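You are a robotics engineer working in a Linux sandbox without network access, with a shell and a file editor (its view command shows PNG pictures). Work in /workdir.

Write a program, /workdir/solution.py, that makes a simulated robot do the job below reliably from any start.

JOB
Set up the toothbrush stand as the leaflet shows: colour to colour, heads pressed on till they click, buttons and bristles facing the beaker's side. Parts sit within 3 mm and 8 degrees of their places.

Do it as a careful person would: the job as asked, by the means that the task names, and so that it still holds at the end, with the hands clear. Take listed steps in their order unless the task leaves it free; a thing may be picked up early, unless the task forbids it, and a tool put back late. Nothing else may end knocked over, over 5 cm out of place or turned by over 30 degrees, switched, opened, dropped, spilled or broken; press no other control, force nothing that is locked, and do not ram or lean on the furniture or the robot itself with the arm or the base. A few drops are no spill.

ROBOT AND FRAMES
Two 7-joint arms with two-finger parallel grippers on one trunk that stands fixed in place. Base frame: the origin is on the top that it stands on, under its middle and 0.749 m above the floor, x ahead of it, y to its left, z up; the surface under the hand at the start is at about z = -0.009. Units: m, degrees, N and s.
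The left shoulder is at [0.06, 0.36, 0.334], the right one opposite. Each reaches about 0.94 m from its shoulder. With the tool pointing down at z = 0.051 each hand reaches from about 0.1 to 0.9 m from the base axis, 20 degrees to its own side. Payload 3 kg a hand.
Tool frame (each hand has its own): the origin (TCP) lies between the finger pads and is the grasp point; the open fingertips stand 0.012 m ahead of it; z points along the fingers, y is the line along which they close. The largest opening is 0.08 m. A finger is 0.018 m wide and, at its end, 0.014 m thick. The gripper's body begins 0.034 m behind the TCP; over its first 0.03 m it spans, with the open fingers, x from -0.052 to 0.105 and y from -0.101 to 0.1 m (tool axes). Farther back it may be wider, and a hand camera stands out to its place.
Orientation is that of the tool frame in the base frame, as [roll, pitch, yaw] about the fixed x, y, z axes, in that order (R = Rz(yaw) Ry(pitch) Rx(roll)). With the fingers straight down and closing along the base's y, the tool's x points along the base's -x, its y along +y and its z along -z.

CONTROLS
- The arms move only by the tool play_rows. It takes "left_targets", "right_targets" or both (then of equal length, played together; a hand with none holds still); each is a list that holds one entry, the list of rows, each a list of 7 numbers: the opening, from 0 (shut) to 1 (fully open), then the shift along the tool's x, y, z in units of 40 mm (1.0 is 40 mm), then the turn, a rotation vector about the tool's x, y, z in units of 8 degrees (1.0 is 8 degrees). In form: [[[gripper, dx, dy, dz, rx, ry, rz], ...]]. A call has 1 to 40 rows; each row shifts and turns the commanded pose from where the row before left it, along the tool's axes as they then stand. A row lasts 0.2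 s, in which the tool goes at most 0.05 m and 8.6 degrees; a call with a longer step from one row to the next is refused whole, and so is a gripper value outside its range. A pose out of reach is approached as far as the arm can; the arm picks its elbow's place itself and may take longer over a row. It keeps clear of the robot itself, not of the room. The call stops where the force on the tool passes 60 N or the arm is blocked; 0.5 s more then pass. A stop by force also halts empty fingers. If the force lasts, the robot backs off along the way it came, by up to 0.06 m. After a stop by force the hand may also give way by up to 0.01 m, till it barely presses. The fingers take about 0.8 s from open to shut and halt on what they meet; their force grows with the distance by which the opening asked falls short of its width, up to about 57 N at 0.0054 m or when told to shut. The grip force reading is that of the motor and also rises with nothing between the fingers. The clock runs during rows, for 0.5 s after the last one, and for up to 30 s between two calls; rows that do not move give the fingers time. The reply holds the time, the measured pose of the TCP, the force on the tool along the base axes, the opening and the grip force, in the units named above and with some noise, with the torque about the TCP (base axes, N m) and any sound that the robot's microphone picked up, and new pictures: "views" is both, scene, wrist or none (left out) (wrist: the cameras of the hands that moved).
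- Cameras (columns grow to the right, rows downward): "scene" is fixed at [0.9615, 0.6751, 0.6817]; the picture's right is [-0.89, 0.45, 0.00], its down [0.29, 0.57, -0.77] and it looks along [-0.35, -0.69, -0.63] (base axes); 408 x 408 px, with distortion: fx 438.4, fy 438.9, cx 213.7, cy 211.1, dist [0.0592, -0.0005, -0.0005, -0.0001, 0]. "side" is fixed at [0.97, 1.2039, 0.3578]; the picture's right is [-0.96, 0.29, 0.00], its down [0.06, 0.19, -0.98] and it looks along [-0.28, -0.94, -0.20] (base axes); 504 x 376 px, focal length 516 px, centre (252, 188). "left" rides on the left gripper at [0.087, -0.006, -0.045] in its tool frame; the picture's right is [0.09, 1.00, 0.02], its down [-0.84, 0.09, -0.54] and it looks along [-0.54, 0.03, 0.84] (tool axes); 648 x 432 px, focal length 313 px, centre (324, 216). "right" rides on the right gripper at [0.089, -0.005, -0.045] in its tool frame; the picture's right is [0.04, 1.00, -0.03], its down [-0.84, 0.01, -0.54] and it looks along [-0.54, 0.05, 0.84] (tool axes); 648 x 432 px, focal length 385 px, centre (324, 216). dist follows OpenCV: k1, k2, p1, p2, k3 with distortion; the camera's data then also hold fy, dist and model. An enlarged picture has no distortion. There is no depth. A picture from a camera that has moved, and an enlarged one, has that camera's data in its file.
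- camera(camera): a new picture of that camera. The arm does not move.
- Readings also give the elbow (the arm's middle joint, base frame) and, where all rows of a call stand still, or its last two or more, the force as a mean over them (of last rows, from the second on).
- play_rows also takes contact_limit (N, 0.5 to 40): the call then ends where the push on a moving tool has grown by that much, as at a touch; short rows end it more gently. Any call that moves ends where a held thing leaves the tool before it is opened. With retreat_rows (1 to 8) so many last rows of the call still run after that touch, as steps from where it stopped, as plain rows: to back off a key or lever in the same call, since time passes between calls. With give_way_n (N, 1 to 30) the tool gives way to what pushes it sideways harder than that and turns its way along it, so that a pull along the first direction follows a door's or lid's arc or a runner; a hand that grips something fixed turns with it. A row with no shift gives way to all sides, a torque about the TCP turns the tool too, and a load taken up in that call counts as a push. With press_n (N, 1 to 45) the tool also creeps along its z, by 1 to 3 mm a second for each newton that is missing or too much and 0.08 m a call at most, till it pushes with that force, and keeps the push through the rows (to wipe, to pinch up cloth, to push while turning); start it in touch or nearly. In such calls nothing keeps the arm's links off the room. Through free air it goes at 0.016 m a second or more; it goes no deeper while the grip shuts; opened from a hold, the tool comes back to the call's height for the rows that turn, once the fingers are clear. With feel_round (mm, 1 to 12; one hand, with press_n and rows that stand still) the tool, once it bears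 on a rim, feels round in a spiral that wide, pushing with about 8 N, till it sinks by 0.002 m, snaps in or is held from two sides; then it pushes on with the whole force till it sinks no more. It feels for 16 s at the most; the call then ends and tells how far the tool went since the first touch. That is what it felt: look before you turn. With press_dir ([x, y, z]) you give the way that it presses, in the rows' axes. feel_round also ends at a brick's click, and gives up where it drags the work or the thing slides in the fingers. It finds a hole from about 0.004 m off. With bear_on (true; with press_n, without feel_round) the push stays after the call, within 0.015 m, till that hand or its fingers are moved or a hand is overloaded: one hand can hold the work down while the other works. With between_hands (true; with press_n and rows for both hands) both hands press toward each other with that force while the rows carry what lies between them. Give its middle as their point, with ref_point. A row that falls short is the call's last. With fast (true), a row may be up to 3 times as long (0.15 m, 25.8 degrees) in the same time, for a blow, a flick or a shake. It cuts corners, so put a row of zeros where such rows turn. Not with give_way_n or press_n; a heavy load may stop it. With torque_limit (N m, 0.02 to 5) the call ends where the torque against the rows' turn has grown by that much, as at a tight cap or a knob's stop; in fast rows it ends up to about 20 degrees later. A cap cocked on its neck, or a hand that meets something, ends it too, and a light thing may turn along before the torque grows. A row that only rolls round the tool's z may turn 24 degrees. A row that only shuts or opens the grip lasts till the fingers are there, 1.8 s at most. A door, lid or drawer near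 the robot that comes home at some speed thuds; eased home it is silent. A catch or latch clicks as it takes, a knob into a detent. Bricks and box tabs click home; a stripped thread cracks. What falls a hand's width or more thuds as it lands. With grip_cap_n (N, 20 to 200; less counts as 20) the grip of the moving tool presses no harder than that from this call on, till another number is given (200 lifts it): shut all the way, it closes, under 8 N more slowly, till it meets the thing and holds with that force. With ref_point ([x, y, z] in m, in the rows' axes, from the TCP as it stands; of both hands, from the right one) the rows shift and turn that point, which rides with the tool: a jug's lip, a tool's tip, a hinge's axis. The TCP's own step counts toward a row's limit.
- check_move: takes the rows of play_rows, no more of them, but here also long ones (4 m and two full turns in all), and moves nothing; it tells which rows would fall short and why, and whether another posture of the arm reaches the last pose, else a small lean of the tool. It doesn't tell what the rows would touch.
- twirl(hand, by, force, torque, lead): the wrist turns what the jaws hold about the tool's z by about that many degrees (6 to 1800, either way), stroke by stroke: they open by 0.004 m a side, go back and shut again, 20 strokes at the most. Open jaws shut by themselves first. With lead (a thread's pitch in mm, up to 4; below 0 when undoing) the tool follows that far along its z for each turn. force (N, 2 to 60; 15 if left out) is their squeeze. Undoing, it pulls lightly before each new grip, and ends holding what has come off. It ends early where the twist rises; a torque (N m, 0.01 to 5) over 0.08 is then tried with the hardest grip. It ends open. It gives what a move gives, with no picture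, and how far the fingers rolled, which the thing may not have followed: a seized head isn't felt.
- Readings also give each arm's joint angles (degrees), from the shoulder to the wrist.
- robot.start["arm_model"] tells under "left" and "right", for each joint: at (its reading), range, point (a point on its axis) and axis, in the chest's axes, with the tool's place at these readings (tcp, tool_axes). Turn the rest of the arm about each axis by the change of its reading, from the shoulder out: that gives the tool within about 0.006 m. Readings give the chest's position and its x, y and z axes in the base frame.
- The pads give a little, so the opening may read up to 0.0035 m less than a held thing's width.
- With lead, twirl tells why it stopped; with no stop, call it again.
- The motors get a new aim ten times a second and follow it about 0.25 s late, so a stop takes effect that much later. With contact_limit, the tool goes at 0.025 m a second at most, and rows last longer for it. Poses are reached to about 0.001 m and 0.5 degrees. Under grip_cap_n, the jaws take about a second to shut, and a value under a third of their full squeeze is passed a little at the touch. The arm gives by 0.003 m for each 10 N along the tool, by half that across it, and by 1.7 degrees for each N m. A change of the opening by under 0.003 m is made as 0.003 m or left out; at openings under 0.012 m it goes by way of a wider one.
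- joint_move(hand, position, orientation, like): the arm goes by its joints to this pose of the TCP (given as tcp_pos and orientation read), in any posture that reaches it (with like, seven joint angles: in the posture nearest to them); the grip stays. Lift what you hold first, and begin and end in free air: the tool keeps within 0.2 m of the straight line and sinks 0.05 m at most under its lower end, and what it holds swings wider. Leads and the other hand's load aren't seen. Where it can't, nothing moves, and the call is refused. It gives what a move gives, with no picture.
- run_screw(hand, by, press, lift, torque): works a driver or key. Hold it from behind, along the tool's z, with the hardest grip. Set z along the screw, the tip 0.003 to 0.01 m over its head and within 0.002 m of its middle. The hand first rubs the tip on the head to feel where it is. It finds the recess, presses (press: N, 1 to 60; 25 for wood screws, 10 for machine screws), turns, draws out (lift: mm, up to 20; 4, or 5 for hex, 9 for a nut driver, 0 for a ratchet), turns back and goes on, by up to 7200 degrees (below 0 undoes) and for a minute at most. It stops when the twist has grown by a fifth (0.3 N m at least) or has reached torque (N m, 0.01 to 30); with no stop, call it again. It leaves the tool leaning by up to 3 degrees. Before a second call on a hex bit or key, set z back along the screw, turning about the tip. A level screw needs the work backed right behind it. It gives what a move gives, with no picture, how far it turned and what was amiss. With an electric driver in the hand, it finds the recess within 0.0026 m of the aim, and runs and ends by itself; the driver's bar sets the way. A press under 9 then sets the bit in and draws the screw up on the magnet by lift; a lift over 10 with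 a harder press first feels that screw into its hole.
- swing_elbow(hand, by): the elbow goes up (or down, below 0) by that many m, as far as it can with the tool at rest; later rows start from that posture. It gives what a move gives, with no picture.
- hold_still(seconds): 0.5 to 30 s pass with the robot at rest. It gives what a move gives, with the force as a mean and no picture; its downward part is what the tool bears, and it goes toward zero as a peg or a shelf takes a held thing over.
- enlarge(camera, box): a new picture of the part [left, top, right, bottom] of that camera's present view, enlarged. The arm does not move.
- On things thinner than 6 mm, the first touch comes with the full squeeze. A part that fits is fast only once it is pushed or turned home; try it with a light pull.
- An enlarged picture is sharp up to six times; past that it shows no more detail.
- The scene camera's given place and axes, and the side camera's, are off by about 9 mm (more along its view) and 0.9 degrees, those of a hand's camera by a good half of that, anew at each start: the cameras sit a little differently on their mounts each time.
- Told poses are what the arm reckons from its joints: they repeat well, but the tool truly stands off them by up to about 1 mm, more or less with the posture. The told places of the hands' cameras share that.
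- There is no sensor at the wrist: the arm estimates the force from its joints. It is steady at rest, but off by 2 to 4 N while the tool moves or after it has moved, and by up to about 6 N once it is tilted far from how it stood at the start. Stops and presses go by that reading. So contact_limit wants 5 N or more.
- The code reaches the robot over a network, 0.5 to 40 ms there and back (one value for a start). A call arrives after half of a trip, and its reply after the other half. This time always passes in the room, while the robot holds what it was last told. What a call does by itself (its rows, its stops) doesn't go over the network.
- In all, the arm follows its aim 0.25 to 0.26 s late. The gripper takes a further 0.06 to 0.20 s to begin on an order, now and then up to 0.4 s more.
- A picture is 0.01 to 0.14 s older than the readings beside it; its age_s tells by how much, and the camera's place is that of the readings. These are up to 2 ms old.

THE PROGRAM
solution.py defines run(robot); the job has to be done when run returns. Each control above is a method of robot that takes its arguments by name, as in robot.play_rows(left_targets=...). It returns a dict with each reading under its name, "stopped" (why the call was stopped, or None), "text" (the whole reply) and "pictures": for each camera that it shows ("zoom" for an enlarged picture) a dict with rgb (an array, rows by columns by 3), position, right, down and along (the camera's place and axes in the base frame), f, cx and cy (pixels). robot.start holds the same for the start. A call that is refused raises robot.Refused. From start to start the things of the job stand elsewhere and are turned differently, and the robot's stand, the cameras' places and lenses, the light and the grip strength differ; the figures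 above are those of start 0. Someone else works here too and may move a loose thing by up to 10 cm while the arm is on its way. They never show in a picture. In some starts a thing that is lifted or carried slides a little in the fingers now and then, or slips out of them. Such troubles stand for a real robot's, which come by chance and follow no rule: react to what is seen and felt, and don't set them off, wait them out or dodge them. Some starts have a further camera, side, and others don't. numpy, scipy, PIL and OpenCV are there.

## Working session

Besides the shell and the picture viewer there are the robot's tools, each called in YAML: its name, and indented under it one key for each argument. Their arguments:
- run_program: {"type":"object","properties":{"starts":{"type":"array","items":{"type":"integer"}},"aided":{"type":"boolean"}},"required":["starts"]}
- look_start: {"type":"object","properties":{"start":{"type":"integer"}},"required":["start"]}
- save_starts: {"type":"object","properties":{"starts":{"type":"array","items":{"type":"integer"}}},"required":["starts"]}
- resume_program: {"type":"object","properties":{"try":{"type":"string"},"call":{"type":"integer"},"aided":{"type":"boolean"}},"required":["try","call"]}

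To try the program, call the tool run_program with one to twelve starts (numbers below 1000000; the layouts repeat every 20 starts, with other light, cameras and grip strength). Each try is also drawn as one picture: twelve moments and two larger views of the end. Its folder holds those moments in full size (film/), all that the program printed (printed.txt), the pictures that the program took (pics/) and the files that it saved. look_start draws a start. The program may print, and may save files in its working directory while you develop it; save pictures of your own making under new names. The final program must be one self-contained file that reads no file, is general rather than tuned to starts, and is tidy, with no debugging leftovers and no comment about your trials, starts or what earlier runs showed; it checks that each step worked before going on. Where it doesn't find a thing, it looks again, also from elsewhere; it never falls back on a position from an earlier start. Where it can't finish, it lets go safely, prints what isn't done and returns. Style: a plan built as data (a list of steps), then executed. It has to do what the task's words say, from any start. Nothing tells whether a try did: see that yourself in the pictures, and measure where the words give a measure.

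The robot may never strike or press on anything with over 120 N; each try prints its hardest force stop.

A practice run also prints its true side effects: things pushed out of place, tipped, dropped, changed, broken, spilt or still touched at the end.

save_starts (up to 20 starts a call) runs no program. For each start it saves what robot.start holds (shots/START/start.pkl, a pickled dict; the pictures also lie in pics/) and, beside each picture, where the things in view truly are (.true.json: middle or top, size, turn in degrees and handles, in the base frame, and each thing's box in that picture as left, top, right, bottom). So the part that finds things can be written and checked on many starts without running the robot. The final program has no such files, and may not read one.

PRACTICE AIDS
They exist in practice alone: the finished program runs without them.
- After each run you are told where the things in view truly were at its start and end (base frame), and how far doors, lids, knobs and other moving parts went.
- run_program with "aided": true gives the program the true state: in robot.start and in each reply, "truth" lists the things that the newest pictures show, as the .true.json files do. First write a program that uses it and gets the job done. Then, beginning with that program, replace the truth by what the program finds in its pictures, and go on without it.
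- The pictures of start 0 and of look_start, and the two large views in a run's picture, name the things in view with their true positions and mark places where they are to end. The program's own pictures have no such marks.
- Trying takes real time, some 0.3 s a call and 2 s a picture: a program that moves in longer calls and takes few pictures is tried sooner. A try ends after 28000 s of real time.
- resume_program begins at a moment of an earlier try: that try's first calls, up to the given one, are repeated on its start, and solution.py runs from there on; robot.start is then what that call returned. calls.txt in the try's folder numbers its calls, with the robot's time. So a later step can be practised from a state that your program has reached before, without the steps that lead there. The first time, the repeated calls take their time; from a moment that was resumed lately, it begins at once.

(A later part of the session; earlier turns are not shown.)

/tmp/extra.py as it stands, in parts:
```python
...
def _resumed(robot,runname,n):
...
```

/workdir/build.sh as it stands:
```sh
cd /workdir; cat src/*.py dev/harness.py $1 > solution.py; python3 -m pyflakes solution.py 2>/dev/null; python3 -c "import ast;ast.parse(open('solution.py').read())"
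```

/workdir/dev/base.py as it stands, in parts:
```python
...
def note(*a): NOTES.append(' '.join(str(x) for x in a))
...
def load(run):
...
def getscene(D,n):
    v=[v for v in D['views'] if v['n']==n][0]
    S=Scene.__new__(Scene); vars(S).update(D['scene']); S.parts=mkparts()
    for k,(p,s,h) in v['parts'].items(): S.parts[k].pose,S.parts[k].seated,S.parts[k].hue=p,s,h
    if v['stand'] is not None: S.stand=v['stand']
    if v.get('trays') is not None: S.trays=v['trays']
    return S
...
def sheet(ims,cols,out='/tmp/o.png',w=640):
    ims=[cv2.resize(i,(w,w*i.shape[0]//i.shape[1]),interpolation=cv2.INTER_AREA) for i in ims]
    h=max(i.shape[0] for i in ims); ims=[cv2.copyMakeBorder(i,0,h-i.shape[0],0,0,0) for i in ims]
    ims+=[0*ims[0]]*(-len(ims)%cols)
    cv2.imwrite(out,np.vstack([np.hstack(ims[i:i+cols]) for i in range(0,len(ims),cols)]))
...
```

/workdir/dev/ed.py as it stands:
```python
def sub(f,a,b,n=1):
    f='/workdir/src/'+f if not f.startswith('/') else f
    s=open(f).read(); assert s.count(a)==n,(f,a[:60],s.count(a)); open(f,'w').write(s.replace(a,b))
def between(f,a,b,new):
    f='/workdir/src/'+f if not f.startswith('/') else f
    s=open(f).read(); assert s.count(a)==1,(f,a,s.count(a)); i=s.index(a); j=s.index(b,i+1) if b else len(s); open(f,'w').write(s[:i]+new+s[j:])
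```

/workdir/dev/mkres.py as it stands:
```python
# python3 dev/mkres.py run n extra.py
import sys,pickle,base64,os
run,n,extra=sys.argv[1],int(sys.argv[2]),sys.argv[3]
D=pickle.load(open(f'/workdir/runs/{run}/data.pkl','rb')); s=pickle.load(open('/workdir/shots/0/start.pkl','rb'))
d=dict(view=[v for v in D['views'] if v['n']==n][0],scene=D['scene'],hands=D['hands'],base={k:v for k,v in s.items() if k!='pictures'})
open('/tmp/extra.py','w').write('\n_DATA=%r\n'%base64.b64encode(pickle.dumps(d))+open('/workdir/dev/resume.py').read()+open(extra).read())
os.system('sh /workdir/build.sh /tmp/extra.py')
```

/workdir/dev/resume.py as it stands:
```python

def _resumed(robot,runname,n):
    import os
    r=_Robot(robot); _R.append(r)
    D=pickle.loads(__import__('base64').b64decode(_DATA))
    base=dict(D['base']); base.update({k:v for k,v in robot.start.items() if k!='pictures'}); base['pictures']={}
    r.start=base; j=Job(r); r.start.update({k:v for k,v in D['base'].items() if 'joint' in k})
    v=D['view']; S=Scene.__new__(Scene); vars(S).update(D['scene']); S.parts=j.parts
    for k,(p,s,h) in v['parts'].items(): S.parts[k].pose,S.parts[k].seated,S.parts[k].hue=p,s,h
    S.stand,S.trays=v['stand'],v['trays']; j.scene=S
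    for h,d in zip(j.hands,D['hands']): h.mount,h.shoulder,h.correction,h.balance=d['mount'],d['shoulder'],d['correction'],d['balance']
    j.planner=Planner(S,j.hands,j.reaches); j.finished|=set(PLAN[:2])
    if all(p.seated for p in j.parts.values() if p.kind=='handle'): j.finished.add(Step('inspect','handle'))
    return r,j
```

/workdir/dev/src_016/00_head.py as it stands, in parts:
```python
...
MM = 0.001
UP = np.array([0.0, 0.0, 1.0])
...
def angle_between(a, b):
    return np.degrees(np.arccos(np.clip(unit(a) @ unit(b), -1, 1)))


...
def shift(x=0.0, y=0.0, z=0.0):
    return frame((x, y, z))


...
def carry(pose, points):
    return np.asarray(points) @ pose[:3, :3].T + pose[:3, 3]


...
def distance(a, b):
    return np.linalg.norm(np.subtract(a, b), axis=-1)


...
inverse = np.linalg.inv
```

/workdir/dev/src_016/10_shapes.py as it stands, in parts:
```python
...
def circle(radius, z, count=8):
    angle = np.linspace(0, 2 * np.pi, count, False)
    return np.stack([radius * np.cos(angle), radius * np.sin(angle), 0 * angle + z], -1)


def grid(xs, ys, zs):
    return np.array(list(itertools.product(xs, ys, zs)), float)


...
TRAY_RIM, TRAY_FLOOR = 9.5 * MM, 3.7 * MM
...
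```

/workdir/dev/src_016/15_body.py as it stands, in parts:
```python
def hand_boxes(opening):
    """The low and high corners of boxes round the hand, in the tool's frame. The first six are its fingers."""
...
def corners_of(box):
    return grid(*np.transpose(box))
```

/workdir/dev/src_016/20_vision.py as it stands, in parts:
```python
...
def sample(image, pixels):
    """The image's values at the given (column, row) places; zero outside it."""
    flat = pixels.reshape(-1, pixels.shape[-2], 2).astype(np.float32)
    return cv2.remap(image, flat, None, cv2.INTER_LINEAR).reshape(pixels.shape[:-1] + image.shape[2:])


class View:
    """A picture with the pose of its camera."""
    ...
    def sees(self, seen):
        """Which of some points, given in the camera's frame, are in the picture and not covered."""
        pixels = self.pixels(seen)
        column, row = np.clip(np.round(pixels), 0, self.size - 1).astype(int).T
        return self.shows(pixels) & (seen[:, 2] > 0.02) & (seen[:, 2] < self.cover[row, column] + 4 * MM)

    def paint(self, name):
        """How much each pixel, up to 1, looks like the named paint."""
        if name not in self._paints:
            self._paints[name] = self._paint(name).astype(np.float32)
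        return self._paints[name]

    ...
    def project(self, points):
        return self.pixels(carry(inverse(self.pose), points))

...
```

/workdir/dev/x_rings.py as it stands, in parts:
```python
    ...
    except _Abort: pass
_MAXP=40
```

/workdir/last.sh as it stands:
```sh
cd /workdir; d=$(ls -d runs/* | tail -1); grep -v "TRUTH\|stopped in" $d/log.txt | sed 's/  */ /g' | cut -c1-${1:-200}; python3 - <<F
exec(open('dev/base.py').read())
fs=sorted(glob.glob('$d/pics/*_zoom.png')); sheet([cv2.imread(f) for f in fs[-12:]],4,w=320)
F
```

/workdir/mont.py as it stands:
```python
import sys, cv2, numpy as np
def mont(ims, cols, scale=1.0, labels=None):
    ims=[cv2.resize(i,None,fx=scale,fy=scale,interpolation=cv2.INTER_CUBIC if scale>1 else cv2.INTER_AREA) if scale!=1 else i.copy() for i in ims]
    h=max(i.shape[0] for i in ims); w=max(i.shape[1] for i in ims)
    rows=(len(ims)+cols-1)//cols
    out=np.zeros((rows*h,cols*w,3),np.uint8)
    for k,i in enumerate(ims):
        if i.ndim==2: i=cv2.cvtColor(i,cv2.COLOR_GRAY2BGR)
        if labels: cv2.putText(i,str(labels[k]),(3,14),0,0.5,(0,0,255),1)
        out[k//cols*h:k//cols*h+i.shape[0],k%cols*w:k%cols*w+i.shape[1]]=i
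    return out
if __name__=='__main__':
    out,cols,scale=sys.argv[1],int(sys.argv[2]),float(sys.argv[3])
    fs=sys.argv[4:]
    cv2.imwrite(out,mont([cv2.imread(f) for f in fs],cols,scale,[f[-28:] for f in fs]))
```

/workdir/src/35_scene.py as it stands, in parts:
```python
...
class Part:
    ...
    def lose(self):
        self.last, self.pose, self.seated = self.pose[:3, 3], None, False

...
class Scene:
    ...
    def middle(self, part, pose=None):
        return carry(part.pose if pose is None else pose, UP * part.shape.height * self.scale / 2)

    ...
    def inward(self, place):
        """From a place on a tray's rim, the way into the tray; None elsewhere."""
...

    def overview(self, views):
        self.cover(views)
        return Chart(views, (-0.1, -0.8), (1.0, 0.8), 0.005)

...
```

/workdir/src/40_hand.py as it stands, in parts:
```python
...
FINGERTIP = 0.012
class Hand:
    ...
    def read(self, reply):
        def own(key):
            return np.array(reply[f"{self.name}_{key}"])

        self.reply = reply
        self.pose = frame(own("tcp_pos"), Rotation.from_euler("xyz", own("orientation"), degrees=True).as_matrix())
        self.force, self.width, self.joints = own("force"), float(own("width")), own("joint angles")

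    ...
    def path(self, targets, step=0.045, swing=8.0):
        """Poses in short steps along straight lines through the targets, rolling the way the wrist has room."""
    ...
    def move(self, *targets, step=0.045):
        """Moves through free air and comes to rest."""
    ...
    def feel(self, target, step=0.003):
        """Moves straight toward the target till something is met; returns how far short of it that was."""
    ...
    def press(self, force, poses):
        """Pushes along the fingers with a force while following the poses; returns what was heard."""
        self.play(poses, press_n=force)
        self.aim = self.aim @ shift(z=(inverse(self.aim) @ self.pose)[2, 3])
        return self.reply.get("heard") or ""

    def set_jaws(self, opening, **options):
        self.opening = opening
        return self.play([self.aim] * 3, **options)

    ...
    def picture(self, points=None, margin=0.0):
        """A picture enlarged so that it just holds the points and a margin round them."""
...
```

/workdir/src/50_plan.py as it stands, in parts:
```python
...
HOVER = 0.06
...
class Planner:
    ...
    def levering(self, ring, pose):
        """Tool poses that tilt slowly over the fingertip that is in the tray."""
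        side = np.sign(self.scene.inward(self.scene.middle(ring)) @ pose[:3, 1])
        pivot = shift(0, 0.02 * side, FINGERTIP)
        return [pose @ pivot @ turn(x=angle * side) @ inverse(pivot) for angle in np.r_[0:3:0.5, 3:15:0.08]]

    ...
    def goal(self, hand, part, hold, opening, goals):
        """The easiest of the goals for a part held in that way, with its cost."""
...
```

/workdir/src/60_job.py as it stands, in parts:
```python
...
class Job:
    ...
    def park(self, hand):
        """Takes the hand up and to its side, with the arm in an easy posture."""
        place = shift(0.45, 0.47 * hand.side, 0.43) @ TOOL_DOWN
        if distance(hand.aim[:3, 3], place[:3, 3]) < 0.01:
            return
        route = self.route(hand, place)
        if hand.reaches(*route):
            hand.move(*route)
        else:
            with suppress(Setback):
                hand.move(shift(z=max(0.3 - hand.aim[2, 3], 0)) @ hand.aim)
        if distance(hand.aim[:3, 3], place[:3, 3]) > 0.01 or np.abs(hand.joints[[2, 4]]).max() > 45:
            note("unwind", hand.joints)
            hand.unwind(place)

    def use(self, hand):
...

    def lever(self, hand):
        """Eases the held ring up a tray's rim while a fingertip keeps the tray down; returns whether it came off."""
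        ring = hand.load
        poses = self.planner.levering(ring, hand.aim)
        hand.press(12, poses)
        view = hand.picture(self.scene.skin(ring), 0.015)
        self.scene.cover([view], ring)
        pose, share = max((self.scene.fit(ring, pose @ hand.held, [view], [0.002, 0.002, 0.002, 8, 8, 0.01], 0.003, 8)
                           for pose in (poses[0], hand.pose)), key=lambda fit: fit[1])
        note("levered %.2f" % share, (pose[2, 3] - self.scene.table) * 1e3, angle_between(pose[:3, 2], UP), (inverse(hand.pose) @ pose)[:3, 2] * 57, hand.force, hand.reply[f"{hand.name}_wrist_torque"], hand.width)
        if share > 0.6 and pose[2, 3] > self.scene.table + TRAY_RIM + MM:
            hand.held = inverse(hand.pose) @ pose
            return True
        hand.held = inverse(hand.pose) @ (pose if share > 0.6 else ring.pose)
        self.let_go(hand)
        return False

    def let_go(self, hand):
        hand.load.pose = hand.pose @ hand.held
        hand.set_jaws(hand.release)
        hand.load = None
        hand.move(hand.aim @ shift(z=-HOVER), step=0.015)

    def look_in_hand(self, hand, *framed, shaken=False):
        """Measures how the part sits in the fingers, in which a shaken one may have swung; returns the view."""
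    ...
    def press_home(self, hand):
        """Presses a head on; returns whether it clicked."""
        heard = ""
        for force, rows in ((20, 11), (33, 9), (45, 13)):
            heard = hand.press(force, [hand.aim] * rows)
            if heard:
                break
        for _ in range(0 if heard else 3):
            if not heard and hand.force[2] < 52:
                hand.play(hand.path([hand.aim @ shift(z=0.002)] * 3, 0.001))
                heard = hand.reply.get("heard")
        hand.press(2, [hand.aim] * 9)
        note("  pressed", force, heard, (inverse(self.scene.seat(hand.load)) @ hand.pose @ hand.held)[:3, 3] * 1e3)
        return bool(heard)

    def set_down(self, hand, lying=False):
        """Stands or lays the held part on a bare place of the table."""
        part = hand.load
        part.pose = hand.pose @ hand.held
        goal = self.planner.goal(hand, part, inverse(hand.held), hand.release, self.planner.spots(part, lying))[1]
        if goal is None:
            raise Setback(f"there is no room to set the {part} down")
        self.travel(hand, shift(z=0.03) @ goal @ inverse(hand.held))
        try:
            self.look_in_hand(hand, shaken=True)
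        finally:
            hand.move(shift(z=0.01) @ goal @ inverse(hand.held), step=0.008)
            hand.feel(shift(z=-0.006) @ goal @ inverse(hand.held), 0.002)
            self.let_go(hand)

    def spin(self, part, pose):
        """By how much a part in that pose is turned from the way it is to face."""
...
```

```bash
sh /workdir/last.sh | grep -v "sits\|aside"
```

```text
[2 p2] STEP fit ring orange 0 344.6 344.6
[12 p3] look head (purple) 0.84 0.45 [-0.1 0.1 0. ] [0.1 0.1 0.1]
[13 p3] pick head (purple) left 0.6 [445.6 351.8 50.1] lean 0 turn -165 open 24.8
[16 p3] gripped 7.0 of 7.7 0.0 
[20 p4] in hand 0.97 [ 1.1 -0.3 1.6] [ 0. -2. -0.] w 6.6
[25 p5] look head (purple) 0.88 0.67 [-0.2 -0.1 -0.3] [ 0.1 0.2 -4.4]
[25 p5] STEP fit ring orange 1 369.9 344.6
[29 p6] look ring (orange) 0.97 1.36 [-1.1 -0.8 1.2] [0.7 0.1 0. ]
[30 p6] pick ring (orange) left 2.8 [566.6 417.1 14.9] lean 0 turn 115 open 27.8
[34 p6] gripped 19.5 of 20.8 0.0 
[39 p7] levered 0.85 5.542746728474241 5.241067416640281 [ -4.3 10.1 -55.9] [-2.1 -1.8 13.2] [-0.25, 1.25, 0.04] 0.0203
[41 p7] resync [0. 0.9 5.7] [ 0.1 0.1 -0.3] [ 8.7 21.4 -14.5 145.5 -10.2 -0.1 -59. ]
[42 p7] STEP fit ring orange 2 420.5 344.6
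[46 p8] look ring (orange) 0.29 0.88 [-5. -2.7 0. ] [ 1. -1.5 0. ]
[46 p8] SETBACK the ring (orange) is not where it was
[47 p8] STEP fit ring orange 3 425.4 344.6
[59 p12] tray 0.95 [448.7 293.1 5.5]
[59 p12] tray 0.17 [752.8 200.3 5.5]
[59 p12] follow stand 0.86 [-1.2 1. 0. ] [0. 0. 0.]
[59 p12] lost head (teal)
[59 p12] lost head (yellow)
[59 p12] head (teal) 0.66 0.78 [450.5 235.1 -0.5] 1.0
[60 p13] closer 0.82 [450.4 235.7 -0.2] 1.0
[60 p13] head (yellow) 0.36 0.20 [510. 138.1 -2.5] 1.0
[60 p13] head (yellow) 0.34 0.14 [418.8 212.4 -3. ] 1.0
[60 p13] head (yellow) 0.32 -0.06 [459.4 233.3 -0.2] 1.0
[60 p13] head (yellow) 0.32 0.09 [415.2 234.2 -3.6] 1.0
[60 p13] ring (orange) 1.22 0.97 [557.8 411.8 1.5] 1.0
[61 p14] closer 0.93 [558.2 412. 2.3] 1.0
[61 p14] head (yellow) 0.68 0.39 [384.4 122.6 22.2] 0.22
[62 p15] head (yellow) 0.63 0.31 [481.3 223.4 12.4] -0.13
[62 p15] head (yellow) 0.60 0.28 [463.3 140.6 29.8] -0.03
[62 p15] head (yellow) 0.60 0.43 [461.4 203.1 8.5] -0.04
[63 p16] closer -0.01 [464.9 194.8 10.6] -0.07
[67 p17] look ring (orange) 0.98 1.36 [-0.1 0.6 -0. ] [1.3 0.3 0. ]
[68 p17] pick ring (orange) left 3.9 [558.1 412.3 16.3] lean 0 turn -64 open 27.8
[72 p17] gripped 19.5 of 20.8 0.0 
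[77 p18] levered 0.93 6.907133469051656 6.282347371797526 [ 2.6 -8.6 -56.3] [-0.6 1.1 14.4] [-0.47, 0.3, 0.0] 0.0199
[79 p18] resync [ 0.5 -0.9 5.8] [-0. -0.1 0.4] [ 19.9 21.6 -19.2 146.7 18.4 -0.4 99.4]
[80 p18] STEP fit ring orange 4 495.6 344.6
[89 p19] look tube 0.97 0.62 [-0.4 0.5 0.7] [-0.1 -0.1 -0. ]
[90 p19] pick tube left 0.3 [464.7 450.2 102.2] lean 0 turn -0 open 51.8
[93 p19] gripped 42.1 of 42.7 0.0 
[97 p20] in hand 0.97 [-0.9 -0.3 -1.5] [0. 0.9 1. ] w 42.1
[102 p21] look tube 0.96 0.83 [-0.2 -0.5 -0.9] [-0. -0.1 1.1]
[102 p21] STEP fit ring orange 5 521.9 344.6
[106 p22] look ring (orange) 0.97 1.36 [-4.2 -4.5 1.1] [1.5 5.1 0. ]
[107 p22] pick ring (orange) left 1.4 [556. 409. 18.] lean 0 turn 118 open 27.8
[111 p22] gripped 19.5 of 20.8 0.0 
[116 p23] levered 0.87 11.504608505509713 11.698928460534981 [ -7.1 4.7 -56.4] [ 0. -1. 11.2] [-0.31, 0.53, -0.07] 0.0195
[117 p23] resync [0.1 0.7 5. ] [0. 0.1 0.1] [ 122.6 -36.7 -136.1 134.4 -88.2 25.8 -1.2]
[121 p24] in hand 0.86 [ 0.3 -0.6 1.8] [-1.6 5.6 -0.1] w 20.3
[122 p24] resync [-1.1 1.1 -4.9] [-0.2 -0.3 -0. ] [ 140. -58.8 -126.7 119.5 -67.3 32.6 -34.9]
[123 p24] resync [-1.4 1.6 -3.8] [-0.2 -0.5 -0. ] [ 140. -59. -126.8 119.4 -67.4 32.5 -35. ]
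[124 p24] resync [-1.5 1.5 -3.4] [-0.3 0.1 0.1] [ 140.9 -58.2 -127.5 119.4 -66.9 32.2 -34.9]
[124 p24] SETBACK the left arm fell short
[126 p24] resync [ 3.3 -3.6 11.4] [0.2 0.8 0. ] [ 136.4 -53.7 -121. 122.6 -62.5 36.3 -36.4]
[130 p25] in hand 0.91 [ 0.3 -0. -2. ] [-1.1 -3.5 0. ] w 20.3
[131 p25] resync [-1.3 1. -5.8] [ 0.4 -0.6 0.2] [ 142.4 -57.4 -127.3 118.4 -65. 35.9 -35.2]
[132 p25] resync [-1.3 1. -5.5] [-0.2 -0.4 -0.1] [ 142.7 -57.1 -127.7 118.5 -65.8 35.4 -34.2]
[133 p25] resync [-1.2 1. -4.2] [ 0.1 0.3 -0.5] [ 143.2 -57.1 -127.9 118.3 -65.7 36. -33.7]
[133 p25] STEP fit ring orange 6 588.0 344.6
[133 p25] SETBACK a hand is not free
[135 p25] resync [ 4. -2.3 15.4] [-0.1 0.6 0.4] [ 139. -52.9 -122.1 121.2 -62.1 39.4 -35.3]
[139 p26] in hand 0.90 [ 1. -0.1 -0.2] [-1.1 -6.8 0.1] w 20.7
[140 p26] resync [-1.4 0.5 -5.8] [-0. -0.6 0.1] [ 146.6 -55.3 -128.3 116.8 -65.7 41.5 -31.7]
[141 p26] resync [-1. 0.9 -5. ] [ 0.2 -0.4 -0.1] [ 146.7 -55.4 -128.4 116.6 -65.5 41.8 -31.6]
[142 p26] resync [-0.8 0.8 -4.1] [-0. 0. -0.] [ 147.1 -55.3 -128.6 116.5 -65.9 41.9 -31.3]
[142 p26] STEP fit ring orange 7 598.2 344.6
[142 p26] SETBACK a hand is not free
[144 p26] resync [ 2.6 -2.4 15.4] [-0.2 0.7 0.2] [ 143. -50.8 -123.1 119.4 -62.5 45.1 -32.8]
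[148 p27] in hand 0.85 [1. 0.1 0.7] [-1.5 -1. 0. ] w 20.7
[149 p27] resync [ 0. 0.4 -5.5] [ 0. -0.3 -0. ] [ 146.4 -56.3 -127.1 115.7 -65.2 45. -32.1]
[150 p27] resync [-0.4 0.9 -4.2] [ 0.3 -0. -0. ] [ 146.8 -56.6 -127.1 115.2 -65. 45.5 -32.2]
[151 p27] resync [-0.6 1.1 -3.1] [-0.2 -0.2 0.2] [ 146.7 -56.6 -127.3 115.5 -65.6 44.9 -32. ]
[151 p27] STEP fit ring orange 8 608.9 344.6
[151 p27] SETBACK a hand is not free
[153 p27] resync [ 0.5 -2.8 12.7] [-0.4 0.6 0.1] [ 143.3 -51.2 -122.4 118.5 -61.3 47.3 -33.5]
[157 p28] in hand 0.92 [ 0.9 0.1 -1. ] [-1.1 -2.6 0.1] w 20.7
[158 p28] resync [-0.5 0.4 -5.6] [ 0.1 -0.2 -0.1] [ 148.2 -56.3 -127.2 114.2 -64.4 48.4 -31.8]
[159 p28] resync [-0.6 0.8 -4.9] [ 0.1 -0.1 0.1] [ 148.4 -56.4 -127.3 114.1 -64.5 48.4 -31.8]
[160 p28] resync [-0.7 1. -3.7] [ 0.2 -0.3 0.2] [ 149. -55.9 -128.2 114.1 -63.5 47.7 -32.5]
[160 p28] STEP fit ring orange 9 619.3 344.6
[160 p28] SETBACK a hand is not free
[162 p28] resync [ 1.9 -2.6 14.2] [-0.6 0.6 -0.1] [ 145. -51.1 -122.9 117.2 -60.6 50.4 -33.2]
[166 p29] in hand 0.92 [ 0.5 -0.2 -0.1] [-1.1 -1.1 -0. ] w 20.7
[167 p29] resync [-0.6 0.4 -5.5] [ 0.2 -0.1 -0. ] [ 149.7 -55.9 -127.9 113.2 -62.7 50. -32.5]
[168 p29] resync [-1. 0.7 -4.4] [ 0.2 -0.3 0.1] [ 149.6 -56.2 -127.9 113.1 -62.7 49.9 -32.7]
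[169 p29] resync [-1. 0.9 -4.1] [ 0.2 -0.1 0.2] [ 149. -57. -127.1 113. -63.8 50.7 -32.3]
[169 p29] STEP fit ring orange 10 629.6 344.6
[169 p29] SETBACK a hand is not free
[171 p29] resync [ 1.6 -2.6 13.9] [-0.6 0.5 -0.1] [ 145. -52.3 -121.9 116.1 -60.9 53.4 -33. ]
[175 p30] in hand 0.95 [-0. 0.1 0. ] [-1.2 -1.3 0. ] w 21.1
[176 p30] resync [-0.4 0.6 -5.2] [ 0.2 -0.2 -0.2] [ 149.6 -57.1 -126.9 112.2 -62.8 52.8 -32.5]
[177 p30] resync [-0.9 1. -4. ] [ 0.1 -0.1 0.2] [ 149.8 -57.2 -127. 112. -63. 52.9 -32.7]
[178 p30] resync [-0.8 1. -3.8] [ 0.1 -0.4 0.1] [ 149.6 -57.3 -127. 112.1 -63. 52.6 -32.7]
[178 p30] STEP fit ring orange 11 639.9 344.6
[178 p30] SETBACK a hand is not free
[180 p30] resync [ 2.2 -2.9 13.6] [-0.4 0.7 -0. ] [ 145.7 -52.5 -121.8 115.1 -60. 55.7 -33.6]
[184 p31] in hand 0.86 [ 0.1 -0. -0.3] [-1.5 -1.1 -0. ] w 21.1
[185 p31] resync [-0.1 0.2 -5.6] [ 0.1 -0.3 0.1] [ 150.2 -57.5 -126.6 111. -61.8 55.3 -33.4]
[186 p31] resync [-0.5 0.6 -4.2] [ 0.1 -0.2 -0.1] [ 150.4 -57.7 -126.8 110.8 -61.9 55.3 -33.1]
[187 p31] resync [-0.5 0.7 -3.9] [ 0.1 -0.3 -0.1] [ 150.3 -57.9 -126.7 110.7 -61.9 55.2 -33.2]
```

View /tmp/o.png

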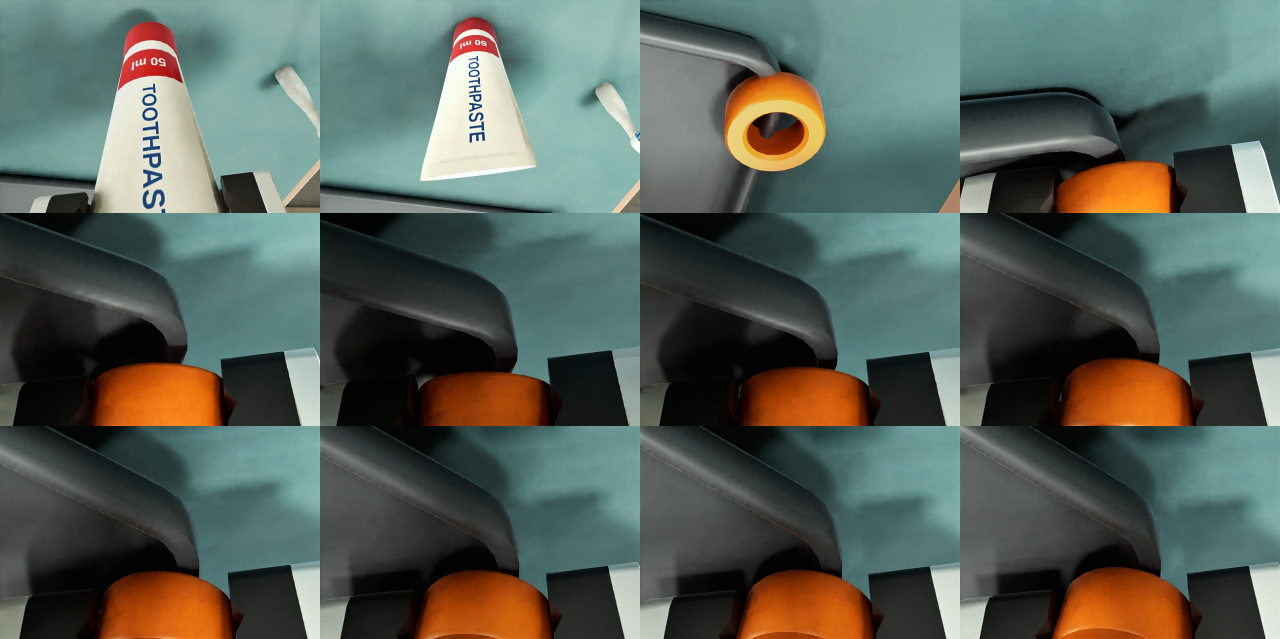

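```bash
cd /workdir && python3 - <<'E'
exec(open('/workdir/dev/ed.py').read())
sub('35_scene.py',"    def overview(",'''    def left_behind(self, place, before, after):
        """Whether a tray's edge round a place stayed put while the camera moved between two views."""
        points = np.r_[place[:2], self.table + TRAY_RIM] + MM * grid(range(-36, 37, 2), range(-36, 37, 2), [0])
        seen = np.all([view.sees(carry(inverse(view.pose), points)) for view in (before, after)], 0)
        was = sample(before.paint("table"), before.project(points))
        stayed, followed = (seen @ np.abs(sample(after.paint("table"), view.project(points)) - was) for view in (after, before))
        note("  left behind", seen.sum(), stayed, followed)
        return stayed < 0.7 * followed

    def overview(''')
between('60_job.py',"    def lever(","    def let_go(",'''    def lever(self, hand):
        """Eases the held ring up a tray's rim while a fingertip keeps the tray down; returns whether it came off."""
        ring, views = hand.load, []
        place = self.scene.middle(ring)
        hand.press(12, self.planner.levering(ring, hand.aim))
        note("levered", hand.force, hand.reply[f"{hand.name}_wrist_torque"], hand.width)
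        hand.ease()
        levered = shift(z=0.002) @ hand.aim
        for pose in (levered, shift(*0.012 * UP - 0.007 * self.scene.inward(place)) @ levered):
            hand.move(pose, step=0.003)
            views.append(hand.picture(carry(hand.pose, circle(0.04, FINGERTIP))))
        if self.scene.left_behind(place, *views):
            return True
        hand.move(levered, step=0.003)
        self.let_go(hand)
        ring.lose()
        return False

''')
sub('40_hand.py',"    def set_jaws(",'''    def ease(self):
        self.press(2, [self.aim] * 9)

    def set_jaws(''')
sub('60_job.py',"hand.press(2, [hand.aim] * 9)","hand.ease()")
sub('60_job.py','''        try:
            self.look_in_hand(hand, shaken=True)
        finally:
            hand.move(shift(z=0.01) @ goal @ inverse(hand.held), step=0.008)
            hand.feel(shift(z=-0.006) @ goal @ inverse(hand.held), 0.002)
            self.let_go(hand)
''','''        with suppress(Setback):
            self.look_in_hand(hand, shaken=True)
            hand.move(shift(z=0.012) @ goal @ inverse(hand.held), step=0.008)
        hand.feel(shift(z=goal[2, 3] - (hand.aim @ hand.held)[2, 3] - 0.008) @ hand.aim, 0.002)
        self.let_go(hand)
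''')
E
sed -i 's/_MAXP=40/_MAXP=75/' dev/x_rings.py; python3 dev/mkres.py 016_start133 54 dev/x_rings.py
python3 - <<'E'
exec(open('/workdir/dev/base.py').read())
fs=sorted(glob.glob('/workdir/runs/021_start133/pics/*_zoom.png')); sheet([cv2.imread(f) for f in fs[6:10]],2,w=640)
E
```

```text
(no output)
```

View /tmp/o.png

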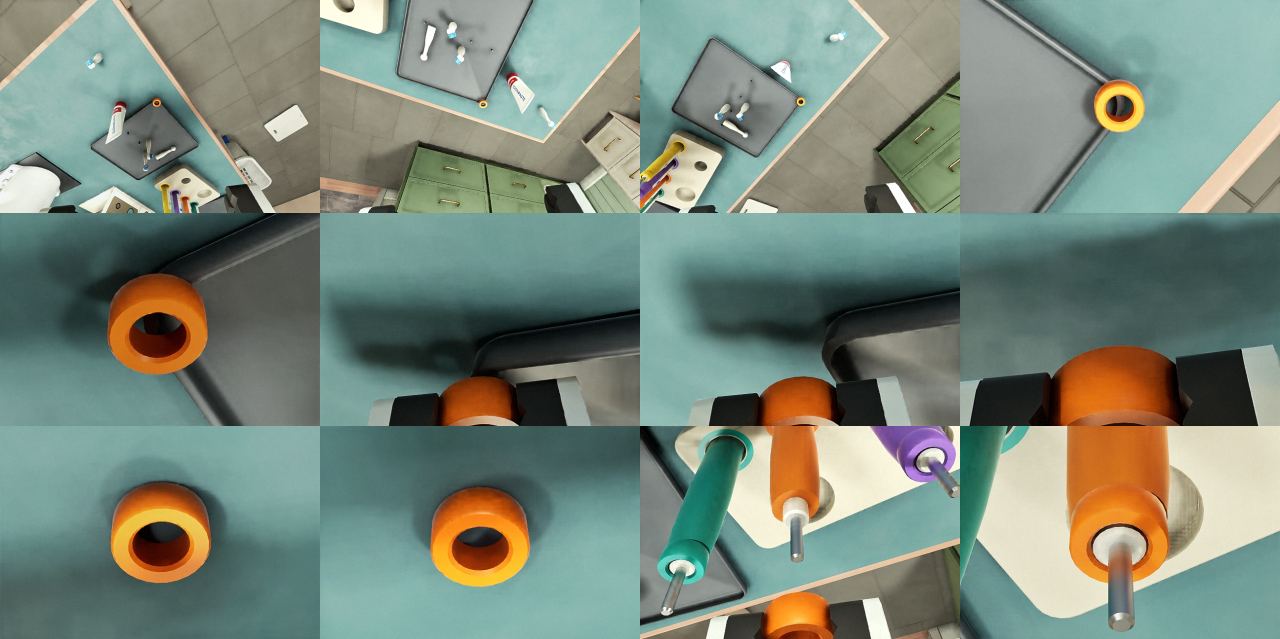

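resume_program:
  try: "016_start133"
  call: 225
  aided: true

```text
start 133: the program ran to its end; ended at 748 s after 207 calls; force stops 2, the hardest at 70 N; side effects: none; picture: runs/022_start133/film.png
truly, at the start (base frame, m): toothbrush stand middle [0.471, 0.031, 0.01], turned 103.0 degrees; toothbrush handle middle [0.532, -0.158, 0.075], turned 60.0 degrees; marker ring middle [0.507, 0.299, 0.004], turned -46.0 degrees; toothbrush handle middle [0.429, -0.278, 0.075], turned -93.0 degrees; marker ring middle [0.566, 0.418, 0.005], turned 10.0 degrees; toothbrush handle middle [0.465, -0.173, 0.075], turned -155.0 degrees; marker ring middle [0.542, 0.376, 0.004], turned 70.0 degrees; toothbrush handle middle [0.542, -0.263, 0.075], turned -129.0 degrees; marker ring middle [0.405, 0.445, 0.0], turned -38.0 degrees; rinsing beaker middle [0.612, -0.282, 0.038], turned 113.0 degrees; travel toothpaste middle [0.465, 0.451, 0.059], turned 7.0 degrees; brush head middle [0.463, 0.24, 0.035], turned 87.0 degrees; brush head middle [0.445, 0.275, 0.035], turned 141.0 degrees; brush head middle [0.477, 0.312, 0.035], turned 73.0 degrees; brush head middle [0.446, 0.353, 0.035], turned 157.0 degrees; brush head tray middle [0.458, 0.298, 0.003], turned 100.0 degrees
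truly, at the end (base frame, m): toothbrush stand middle [0.471, 0.031, 0.01], turned 103.0 degrees; toothbrush handle middle [0.45, -0.064, 0.079], turned 106.0 degrees; marker ring middle [0.45, -0.065, 0.129], turned -122.0 degrees; toothbrush handle middle [0.437, -0.007, 0.079], turned 103.0 degrees; marker ring middle [0.437, -0.007, 0.129], turned 153.0 degrees; toothbrush handle middle [0.424, 0.052, 0.079], turned 105.0 degrees; marker ring middle [0.424, 0.051, 0.129], turned 40.0 degrees; toothbrush handle middle [0.411, 0.109, 0.079], turned 101.0 degrees; marker ring middle [0.411, 0.109, 0.129], turned -174.0 degrees; rinsing beaker middle [0.612, -0.282, 0.038], turned 113.0 degrees; travel toothpaste middle [0.465, 0.451, 0.059], turned 7.0 degrees; brush head middle [0.489, 0.245, 0.007], turned 97.0 degrees; brush head middle [0.433, 0.277, 0.035], turned 139.0 degrees; brush head middle [0.467, 0.312, 0.035], turned 72.0 degrees; brush head middle [0.501, 0.582, 0.031], turned 178.0 degrees; leaflet middle [0.172, -0.035, 0.128], turned 96.0 degrees
```

```bash
sh /workdir/last.sh 130 | grep  "SETB\|lever\|behind\|pick\|resync\|lost\|tray\|look ring\|in hand\|lowered" | head -60
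```

```text
[13 p3] pick head (purple) left 0.6 [445.6 351.8 50.1] lean 0 turn -165 open 24.8
[20 p4] in hand 0.98 [ 0.9 -0.2 1.1] [-0.5 -2.2 0. ] w 6.6
[29 p6] look ring (orange) 0.97 1.36 [-1.2 -0.9 1.2] [0.7 0.1 0. ]
[30 p6] pick ring (orange) left 2.8 [566.5 417.1 15. ] lean 0 turn 115 open 27.8
[38 p6] levered [-3.8 -1.4 12.2] [-0.47, 1.03, -0.04] 0.0203
[43 p8] left behind 563 100.59666 133.50247
[58 p12] tray 0.97 [448.6 294.4 5.5]
[58 p12] tray 0.17 [751.3 195.6 5.5]
[58 p12] lost head (orange)
[58 p12] lost head (yellow)
[66 p17] look ring (orange) 0.98 1.36 [-0.2 0.6 0.1] [1.6 0.4 0. ]
[67 p17] pick ring (orange) left 4.2 [558.5 413.2 16.8] lean 0 turn -64 open 27.8
[75 p17] levered [-1.5 -1.2 13.7] [-0.23, 0.32, 0.22] 0.0199
[80 p19] left behind 634 48.6672 35.516495
[96 p23] tray 0.98 [441.7 295.3 5.5]
[96 p23] tray 0.16 [723.7 242.1 5.5]
[101 p25] look ring (orange) 1.00 1.36 [-0.1 1. 0. ] [ 5.8 -0.5 0. ]
[102 p25] pick ring (orange) left 3.3 [553.9 411.2 18.5] lean 0 turn -63 open 27.7
[107 p25] levered [-0.9 0.4 1.8] [0.02, 0.04, 0.2] 0.0195
[112 p27] left behind 604 100.56262 63.777718
[127 p31] tray 0.97 [444. 294.9 5.5]
[132 p33] look ring (orange) 1.00 1.36 [-0.4 1.3 0.1] [10.5 1.2 0. ]
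[133 p33] pick ring (orange) left 3.1 [555.3 411. 19.7] lean 0 turn -64 open 27.7
[141 p33] levered [ 1.1 -0.4 9.7] [-0.13, 0.13, -0.06] 0.0191
[146 p35] left behind 614 53.980408 46.129185
[162 p39] tray 0.96 [446.7 297.1 5.5]
[162 p39] tray 0.10 [733.6 165.5 5.5]
[162 p39] tray 0.09 [716.3 339.2 5.5]
[167 p41] look ring (orange) 0.99 1.36 [0.1 0.5 0.1] [-0.3 -1.3 -0. ]
[168 p41] pick ring (orange) left 5.9 [554.4 419.9 21.4] lean 0 turn -14 open 27.9
[176 p41] levered [-1.4 -1.3 12.9] [-0.22, 0.1, -0.07] 0.0187
[181 p43] left behind 735 82.82818 149.2752
[185 p44] in hand 0.98 [-0.7 -0.5 0.3] [-0.2 0. 0. ] w 18.7
[190 p45] look ring (orange) 1.00 1.36 [ 0.7 -0.3 0. ] [-0.4 -0.9 -0.2]
[194 p46] look ring (orange) 0.99 1.36 [ 0.3 -0. 0.1] [ 1.5 2.2 -0. ]
[195 p46] pick ring (orange) left 0.5 [591.3 160.1 10. ] lean 0 turn 158 open 27.9
[202 p47] in hand 0.92 [-1.2 -0.4 0.4] [-0.4 0.8 0. ] w 19.1
[204 p47] lowered [-0. -0. -0.7] [0.5 0.1 2. ]
[207 p48] look ring (orange) 0.96 0.81 [ 0. -0.2 -0.2] [ 0.2 0.3 -0. ]
```

```bash
cd /workdir; grep "TRUTH moved\|stopped\|heard\|gripped" runs/022_start133/log.txt | sed 's/toothbrush //;s/marker //;s/brush //;s/  */ /g' | cut -c1-140 | head -40; python3 - <<'E'
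exec(open('/workdir/dev/base.py').read())
fs=sorted(glob.glob('/workdir/runs/022_start133/pics/*_zoom.png')); sheet([cv2.imread(fs[n-3]) for n in (7,18,26,34,42,8,19,27,35,43)],5,w=300)
E
```

```text
[16 p3] gripped 7.0 of 7.7 0.0 
[22 p4] stopped stopped in row 9 (left hand): the force on the tool changed by as much as was asked; the commanded pose now lies on the row'
[34 p6] gripped 19.5 of 20.8 0.0 
[43 p8] TRUTH moved head [0.463, 0.24, 0.035] 87.0 -> [0.466, 0.242, 0.041] 86.0 3
[43 p8] TRUTH moved head [0.445, 0.275, 0.035] 141.0 -> [0.448, 0.278, 0.04] 140.0 3
[43 p8] TRUTH moved head [0.477, 0.312, 0.035] 73.0 -> [0.481, 0.314, 0.042] 73.0 3
[43 p8] TRUTH moved head tray [0.458, 0.298, 0.003] 100.0 -> [0.464, 0.3, 0.009] 100.0 3
[49 p9] TRUTH moved head [0.466, 0.242, 0.041] 86.0 -> [0.491, 0.241, 0.007] 99.0 87
[49 p9] TRUTH moved head [0.448, 0.278, 0.04] 140.0 -> [0.435, 0.272, 0.035] 140.0 0
[49 p9] TRUTH moved head [0.481, 0.314, 0.042] 73.0 -> [0.468, 0.308, 0.035] 73.0 0
[52 p10] TRUTH moved head tray [0.464, 0.3, 0.009] 100.0 -> [0.449, 0.294, 0.003] 100.0 0
[71 p17] gripped 19.5 of 20.8 0.0 
[80 p19] TRUTH moved head [0.491, 0.241, 0.007] 99.0 -> [0.496, 0.245, 0.013] 98.0 85
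[80 p19] TRUTH moved head [0.435, 0.272, 0.035] 140.0 -> [0.44, 0.275, 0.041] 139.0 2
[80 p19] TRUTH moved head [0.468, 0.308, 0.035] 73.0 -> [0.473, 0.31, 0.042] 71.0 2
[80 p19] TRUTH moved head tray [0.449, 0.294, 0.003] 100.0 -> [0.454, 0.297, 0.01] 99.0 2
[87 p20] TRUTH moved head [0.496, 0.245, 0.013] 98.0 -> [0.484, 0.242, 0.007] 98.0 87
[87 p20] TRUTH moved head [0.44, 0.275, 0.041] 139.0 -> [0.428, 0.273, 0.035] 139.0 0
[87 p20] TRUTH moved head [0.473, 0.31, 0.042] 71.0 -> [0.462, 0.309, 0.035] 71.0 0
[93 p22] TRUTH moved head tray [0.454, 0.297, 0.01] 99.0 -> [0.442, 0.295, 0.003] 99.0 0
[106 p25] gripped 19.5 of 20.7 0.0 
[107 p25] stopped stopped in row 34 (left hand): the force on the tool passed its limit at 70 N (the readings are from after the stop); the 
[110 p26] TRUTH moved head [0.484, 0.242, 0.007] 98.0 -> [0.482, 0.244, 0.008] 96.0 87
[110 p26] TRUTH moved head [0.428, 0.273, 0.035] 139.0 -> [0.427, 0.277, 0.035] 138.0 0
[110 p26] TRUTH moved head tray [0.442, 0.295, 0.003] 99.0 -> [0.441, 0.298, 0.003] 98.0 0
[112 p27] TRUTH moved head [0.482, 0.244, 0.008] 96.0 -> [0.49, 0.246, 0.016] 97.0 84
[112 p27] TRUTH moved head [0.427, 0.277, 0.035] 138.0 -> [0.433, 0.278, 0.041] 138.0 3
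[112 p27] TRUTH moved head [0.462, 0.309, 0.035] 71.0 -> [0.467, 0.312, 0.043] 71.0 3
[112 p27] TRUTH moved head tray [0.441, 0.298, 0.003] 98.0 -> [0.449, 0.299, 0.01] 98.0 3
[118 p28] TRUTH moved head [0.49, 0.246, 0.016] 97.0 -> [0.486, 0.242, 0.007] 98.0 87
[118 p28] TRUTH moved head [0.433, 0.278, 0.041] 138.0 -> [0.43, 0.273, 0.035] 139.0 0
[118 p28] TRUTH moved head [0.467, 0.312, 0.043] 71.0 -> [0.464, 0.308, 0.035] 72.0 0
[121 p29] TRUTH moved head tray [0.449, 0.299, 0.01] 98.0 -> [0.444, 0.295, 0.003] 99.0 0
[137 p33] gripped 19.5 of 20.7 0.0 
[142 p33] stopped stopped in row 2 (left hand): the force on the tool passed its limit at 64 N (the readings are from after the stop); the c
[144 p34] TRUTH moved head [0.43, 0.273, 0.035] 139.0 -> [0.432, 0.275, 0.035] 139.0 0
[144 p34] TRUTH moved head [0.464, 0.308, 0.035] 72.0 -> [0.466, 0.31, 0.035] 72.0 0
[144 p34] TRUTH moved head tray [0.444, 0.295, 0.003] 99.0 -> [0.447, 0.297, 0.003] 98.0 0
[172 p41] gripped 19.1 of 20.9 0.0 
[179 p42] TRUTH moved head [0.486, 0.242, 0.007] 98.0 -> [0.489, 0.245, 0.007] 97.0 87
```

View /tmp/o.png

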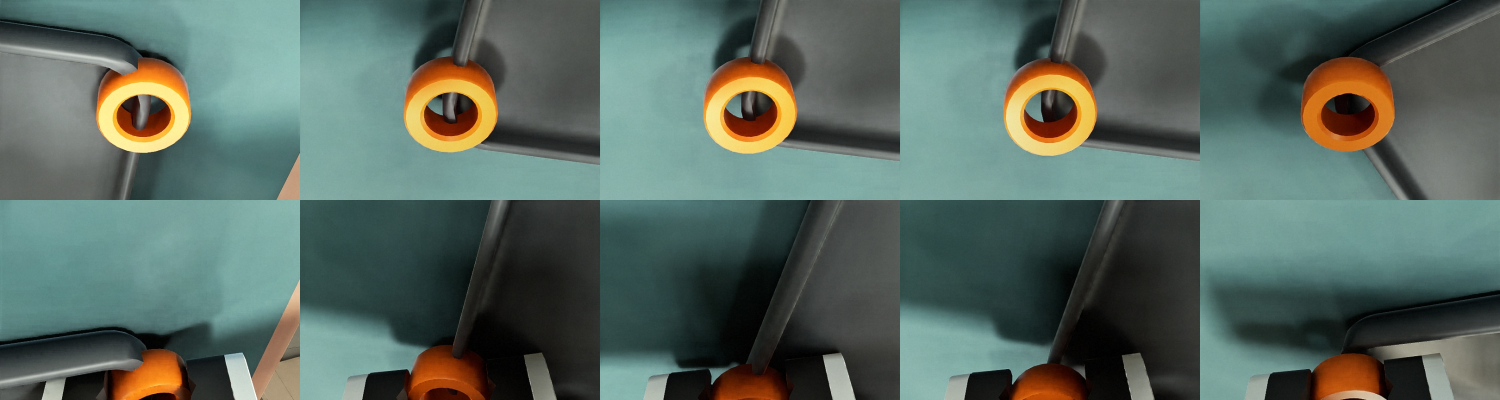

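```bash
cd /workdir; sed -n '1,3p;40,48p' runs/022_start133/calls.txt; cat > dev/x_rel.py <<'E'

def run(robot):
    r,j=_resumed(robot,0,0); h=j.hands[0]; S=j.scene; h.opening=0
    ring=j.parts['ring','orange']
    def show(tag):
        r.camera(camera='scene')
        T=[t for t in r.truth if 'head' in t['name'] or t['name']=='marker ring' and distance(t['centre'],h.pose[:3,3])<.08]
        note(tag,h.pose[:3,3]*1e3,h.force,h.reply['left_wrist_torque'],'%.1f'%(h.width*1e3),[(t['name'][-4:],t['centre'],t['tilt']) for t in T][:3])
    show('up')
    h.move(shift(*-0.012*UP+0.007*S.inward(S.middle(ring)))@h.aim,step=.003); show('down')
    h.set_jaws(.0278); show('open')
    h.move(h.aim@shift(z=-HOVER),step=.015); show('away')
E
python3 dev/mkres.py 016_start133 54 dev/x_rel.py
```

```text
1 0.1 s check_move
2 2.8 s play_rows
3 2.8 s enlarge
40 52.0 s enlarge
41 52.1 s check_move
42 55.2 s play_rows
43 55.3 s enlarge
44 55.3 s check_move
45 59.6 s play_rows
46 59.7 s enlarge
47 63.0 s play_rows
48 65.3 s play_rows
```

resume_program:
  try: "022_start133"
  call: 268
  aided: true

```text
start 133: the program ran to its end; ended at 427 s after 9 calls; force stops 0; side effects: the hand isn't clear of brush paste; picture: runs/023_start133/film.png
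truly, at the start (base frame, m): toothbrush stand middle [0.471, 0.031, 0.01], turned 103.0 degrees; toothbrush handle middle [0.532, -0.158, 0.075], turned 60.0 degrees; marker ring middle [0.507, 0.299, 0.004], turned -46.0 degrees; toothbrush handle middle [0.429, -0.278, 0.075], turned -93.0 degrees; marker ring middle [0.566, 0.418, 0.005], turned 10.0 degrees; toothbrush handle middle [0.465, -0.173, 0.075], turned -155.0 degrees; marker ring middle [0.542, 0.376, 0.004], turned 70.0 degrees; toothbrush handle middle [0.542, -0.263, 0.075], turned -129.0 degrees; marker ring middle [0.405, 0.445, 0.0], turned -38.0 degrees; rinsing beaker middle [0.612, -0.282, 0.038], turned 113.0 degrees; travel toothpaste middle [0.465, 0.451, 0.059], turned 7.0 degrees; brush head middle [0.463, 0.24, 0.035], turned 87.0 degrees; brush head middle [0.445, 0.275, 0.035], turned 141.0 degrees; brush head middle [0.477, 0.312, 0.035], turned 73.0 degrees; brush head middle [0.446, 0.353, 0.035], turned 157.0 degrees; brush head tray middle [0.458, 0.298, 0.003], turned 100.0 degrees
truly, at the end (base frame, m): toothbrush stand middle [0.471, 0.031, 0.01], turned 103.0 degrees; toothbrush handle middle [0.45, -0.064, 0.079], turned 106.0 degrees; marker ring middle [0.45, -0.065, 0.129], turned -122.0 degrees; toothbrush handle middle [0.438, -0.007, 0.079], turned 103.0 degrees; marker ring middle [0.56, 0.413, 0.007], turned 10.0 degrees; toothbrush handle middle [0.424, 0.052, 0.079], turned 105.0 degrees; marker ring middle [0.424, 0.051, 0.129], turned 40.0 degrees; toothbrush handle middle [0.411, 0.109, 0.079], turned 101.0 degrees; marker ring middle [0.411, 0.109, 0.129], turned -174.0 degrees; rinsing beaker middle [0.612, -0.282, 0.038], turned 113.0 degrees;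 travel toothpaste middle [0.465, 0.451, 0.059], turned 7.0 degrees; brush head middle [0.495, 0.246, 0.007], turned 104.0 degrees; brush head middle [0.468, 0.29, 0.007], turned 114.0 degrees; brush head middle [0.469, 0.308, 0.035], turned 73.0 degrees; brush head middle [0.501, 0.581, 0.031], turned -179.0 degrees; brush head tray middle [0.45, 0.294, 0.003], turned 100.0 degrees
```

```bash
cd /workdir; sh last.sh 260; sed -n '258,272p' runs/022_start133/calls.txt; ls runs/022_start133/pics | head -12; cat runs/022_start133/pics/$(ls runs/022_start133/pics | grep zoom.json | head -1) | tr -d ' \n' | cut -c1-500
```

```text
[3 p3] up [571. 417.6 28.2] [-0.5 0.9 -2. ] [-0.28, 0.13, -0.23] 20.3 [('ring', [0.573, 0.419, 0.02], 5), ('head', [0.466, 0.242, 0.041], 3), ('head', [0.448, 0.278, 0.041], 3)]
[5 p4] down [564.4 415.8 16.1] [1.8 0.9 1.8] [-0.21, 0.89, 0.15] 20.3 [('ring', [0.566, 0.417, 0.008], 5), ('head', [0.461, 0.24, 0.036], 0), ('head', [0.443, 0.276, 0.035], 0)]
[7 p5] open [564.3 415.7 17.3] [-1.5 0.5 4.6] [-0.08, 0.24, 0.07] 27.3 [('ring', [0.564, 0.416, 0.007], 3), ('head', [0.458, 0.239, 0.035], 0), ('head', [0.441, 0.275, 0.035], 1)]
[9 p6] away [549.9 409.1 72.9] [ 0.6 0.9 -1. ] [0.09, 0.13, -0.12] 27.3 [('ring', [0.56, 0.413, 0.007], 3), ('head', [0.495, 0.246, 0.007], 87), ('head', [0.468, 0.29, 0.007], 87)]
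258 382.8 s play_rows
259 384.0 s play_rows
260 392.5 s play_rows
261 401.0 s play_rows
262 409.6 s play_rows
263 417.1 s play_rows
264 419.2 s play_rows
265 420.3 s play_rows
266 420.4 s enlarge
267 422.3 s play_rows
268 422.3 s enlarge
269 424.3 s play_rows
270 425.4 s play_rows
271 427.3 s play_rows
272 427.4 s check_move
260_zoom.json
260_zoom.png
261_left.json
261_left.png
262_right.json
262_right.png
272_zoom.json
272_zoom.png
281_zoom.json
281_zoom.png
286_zoom.json
286_zoom.png
{"position":[0.5126,0.4878,0.1177],"right":[0.8123,0.579,0.0709],"down":[0.4781,-0.7304,0.4878],"along":[0.3342,-0.3624,-0.8701],"f":1317.6,"cx":405.0,"cy":15.4,"age_s":0.013}
```

```bash
cd /workdir; cat > dev/t12.py <<'E'
exec(open('/workdir/dev/base.py').read())
def views_of(run,D,hand=0):
    h=D['hands'][hand]; out=[]
    for f in sorted(glob.glob(f'/workdir/runs/{run}/pics/*_zoom.png'),key=lambda f:int(os.path.basename(f).split('_')[0])):
        p=json.load(open(f[:-3]+'json')); p['rgb']=cv2.imread(f)[:,:,::-1].copy()
        pose=View(p).told@inverse(h['mount'])
        v=View(p,h['correction'],[carry(pose,corners_of(b+[[-MM],[MM]])) for b in hand_boxes(.02)[:6]],h['balance']); v.hand=pose; v.file=f[-12:]; out.append(v)
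    return out
if __name__=='__main__':
    D=load('016_start133'); S=getscene(D,54); V=views_of('022_start133',D)
    print([(v.file[:3],round(v.hand[2,3]*1e3),round(angle_between(-v.hand[:3,2],UP))) for v in V if v.hand[2,3]<.05])
    L=[v for v in V if v.hand[2,3]<.045 and v.f<1500]
    sheet([v.rgb[:,:,::-1] for v in L[0::2]+L[1::2]],len(L)//2,w=320)
E
python3 dev/t12.py
```

```text
[('304', 14, 14), ('306', 27, 15), ('344', 17, 15), ('346', 29, 15), ('378', 14, 5), ('380', 27, 5), ('414', 18, 15), ('416', 31, 15), ('452', 23, 15), ('454', 35, 15), ('458', 37, 0)]
```

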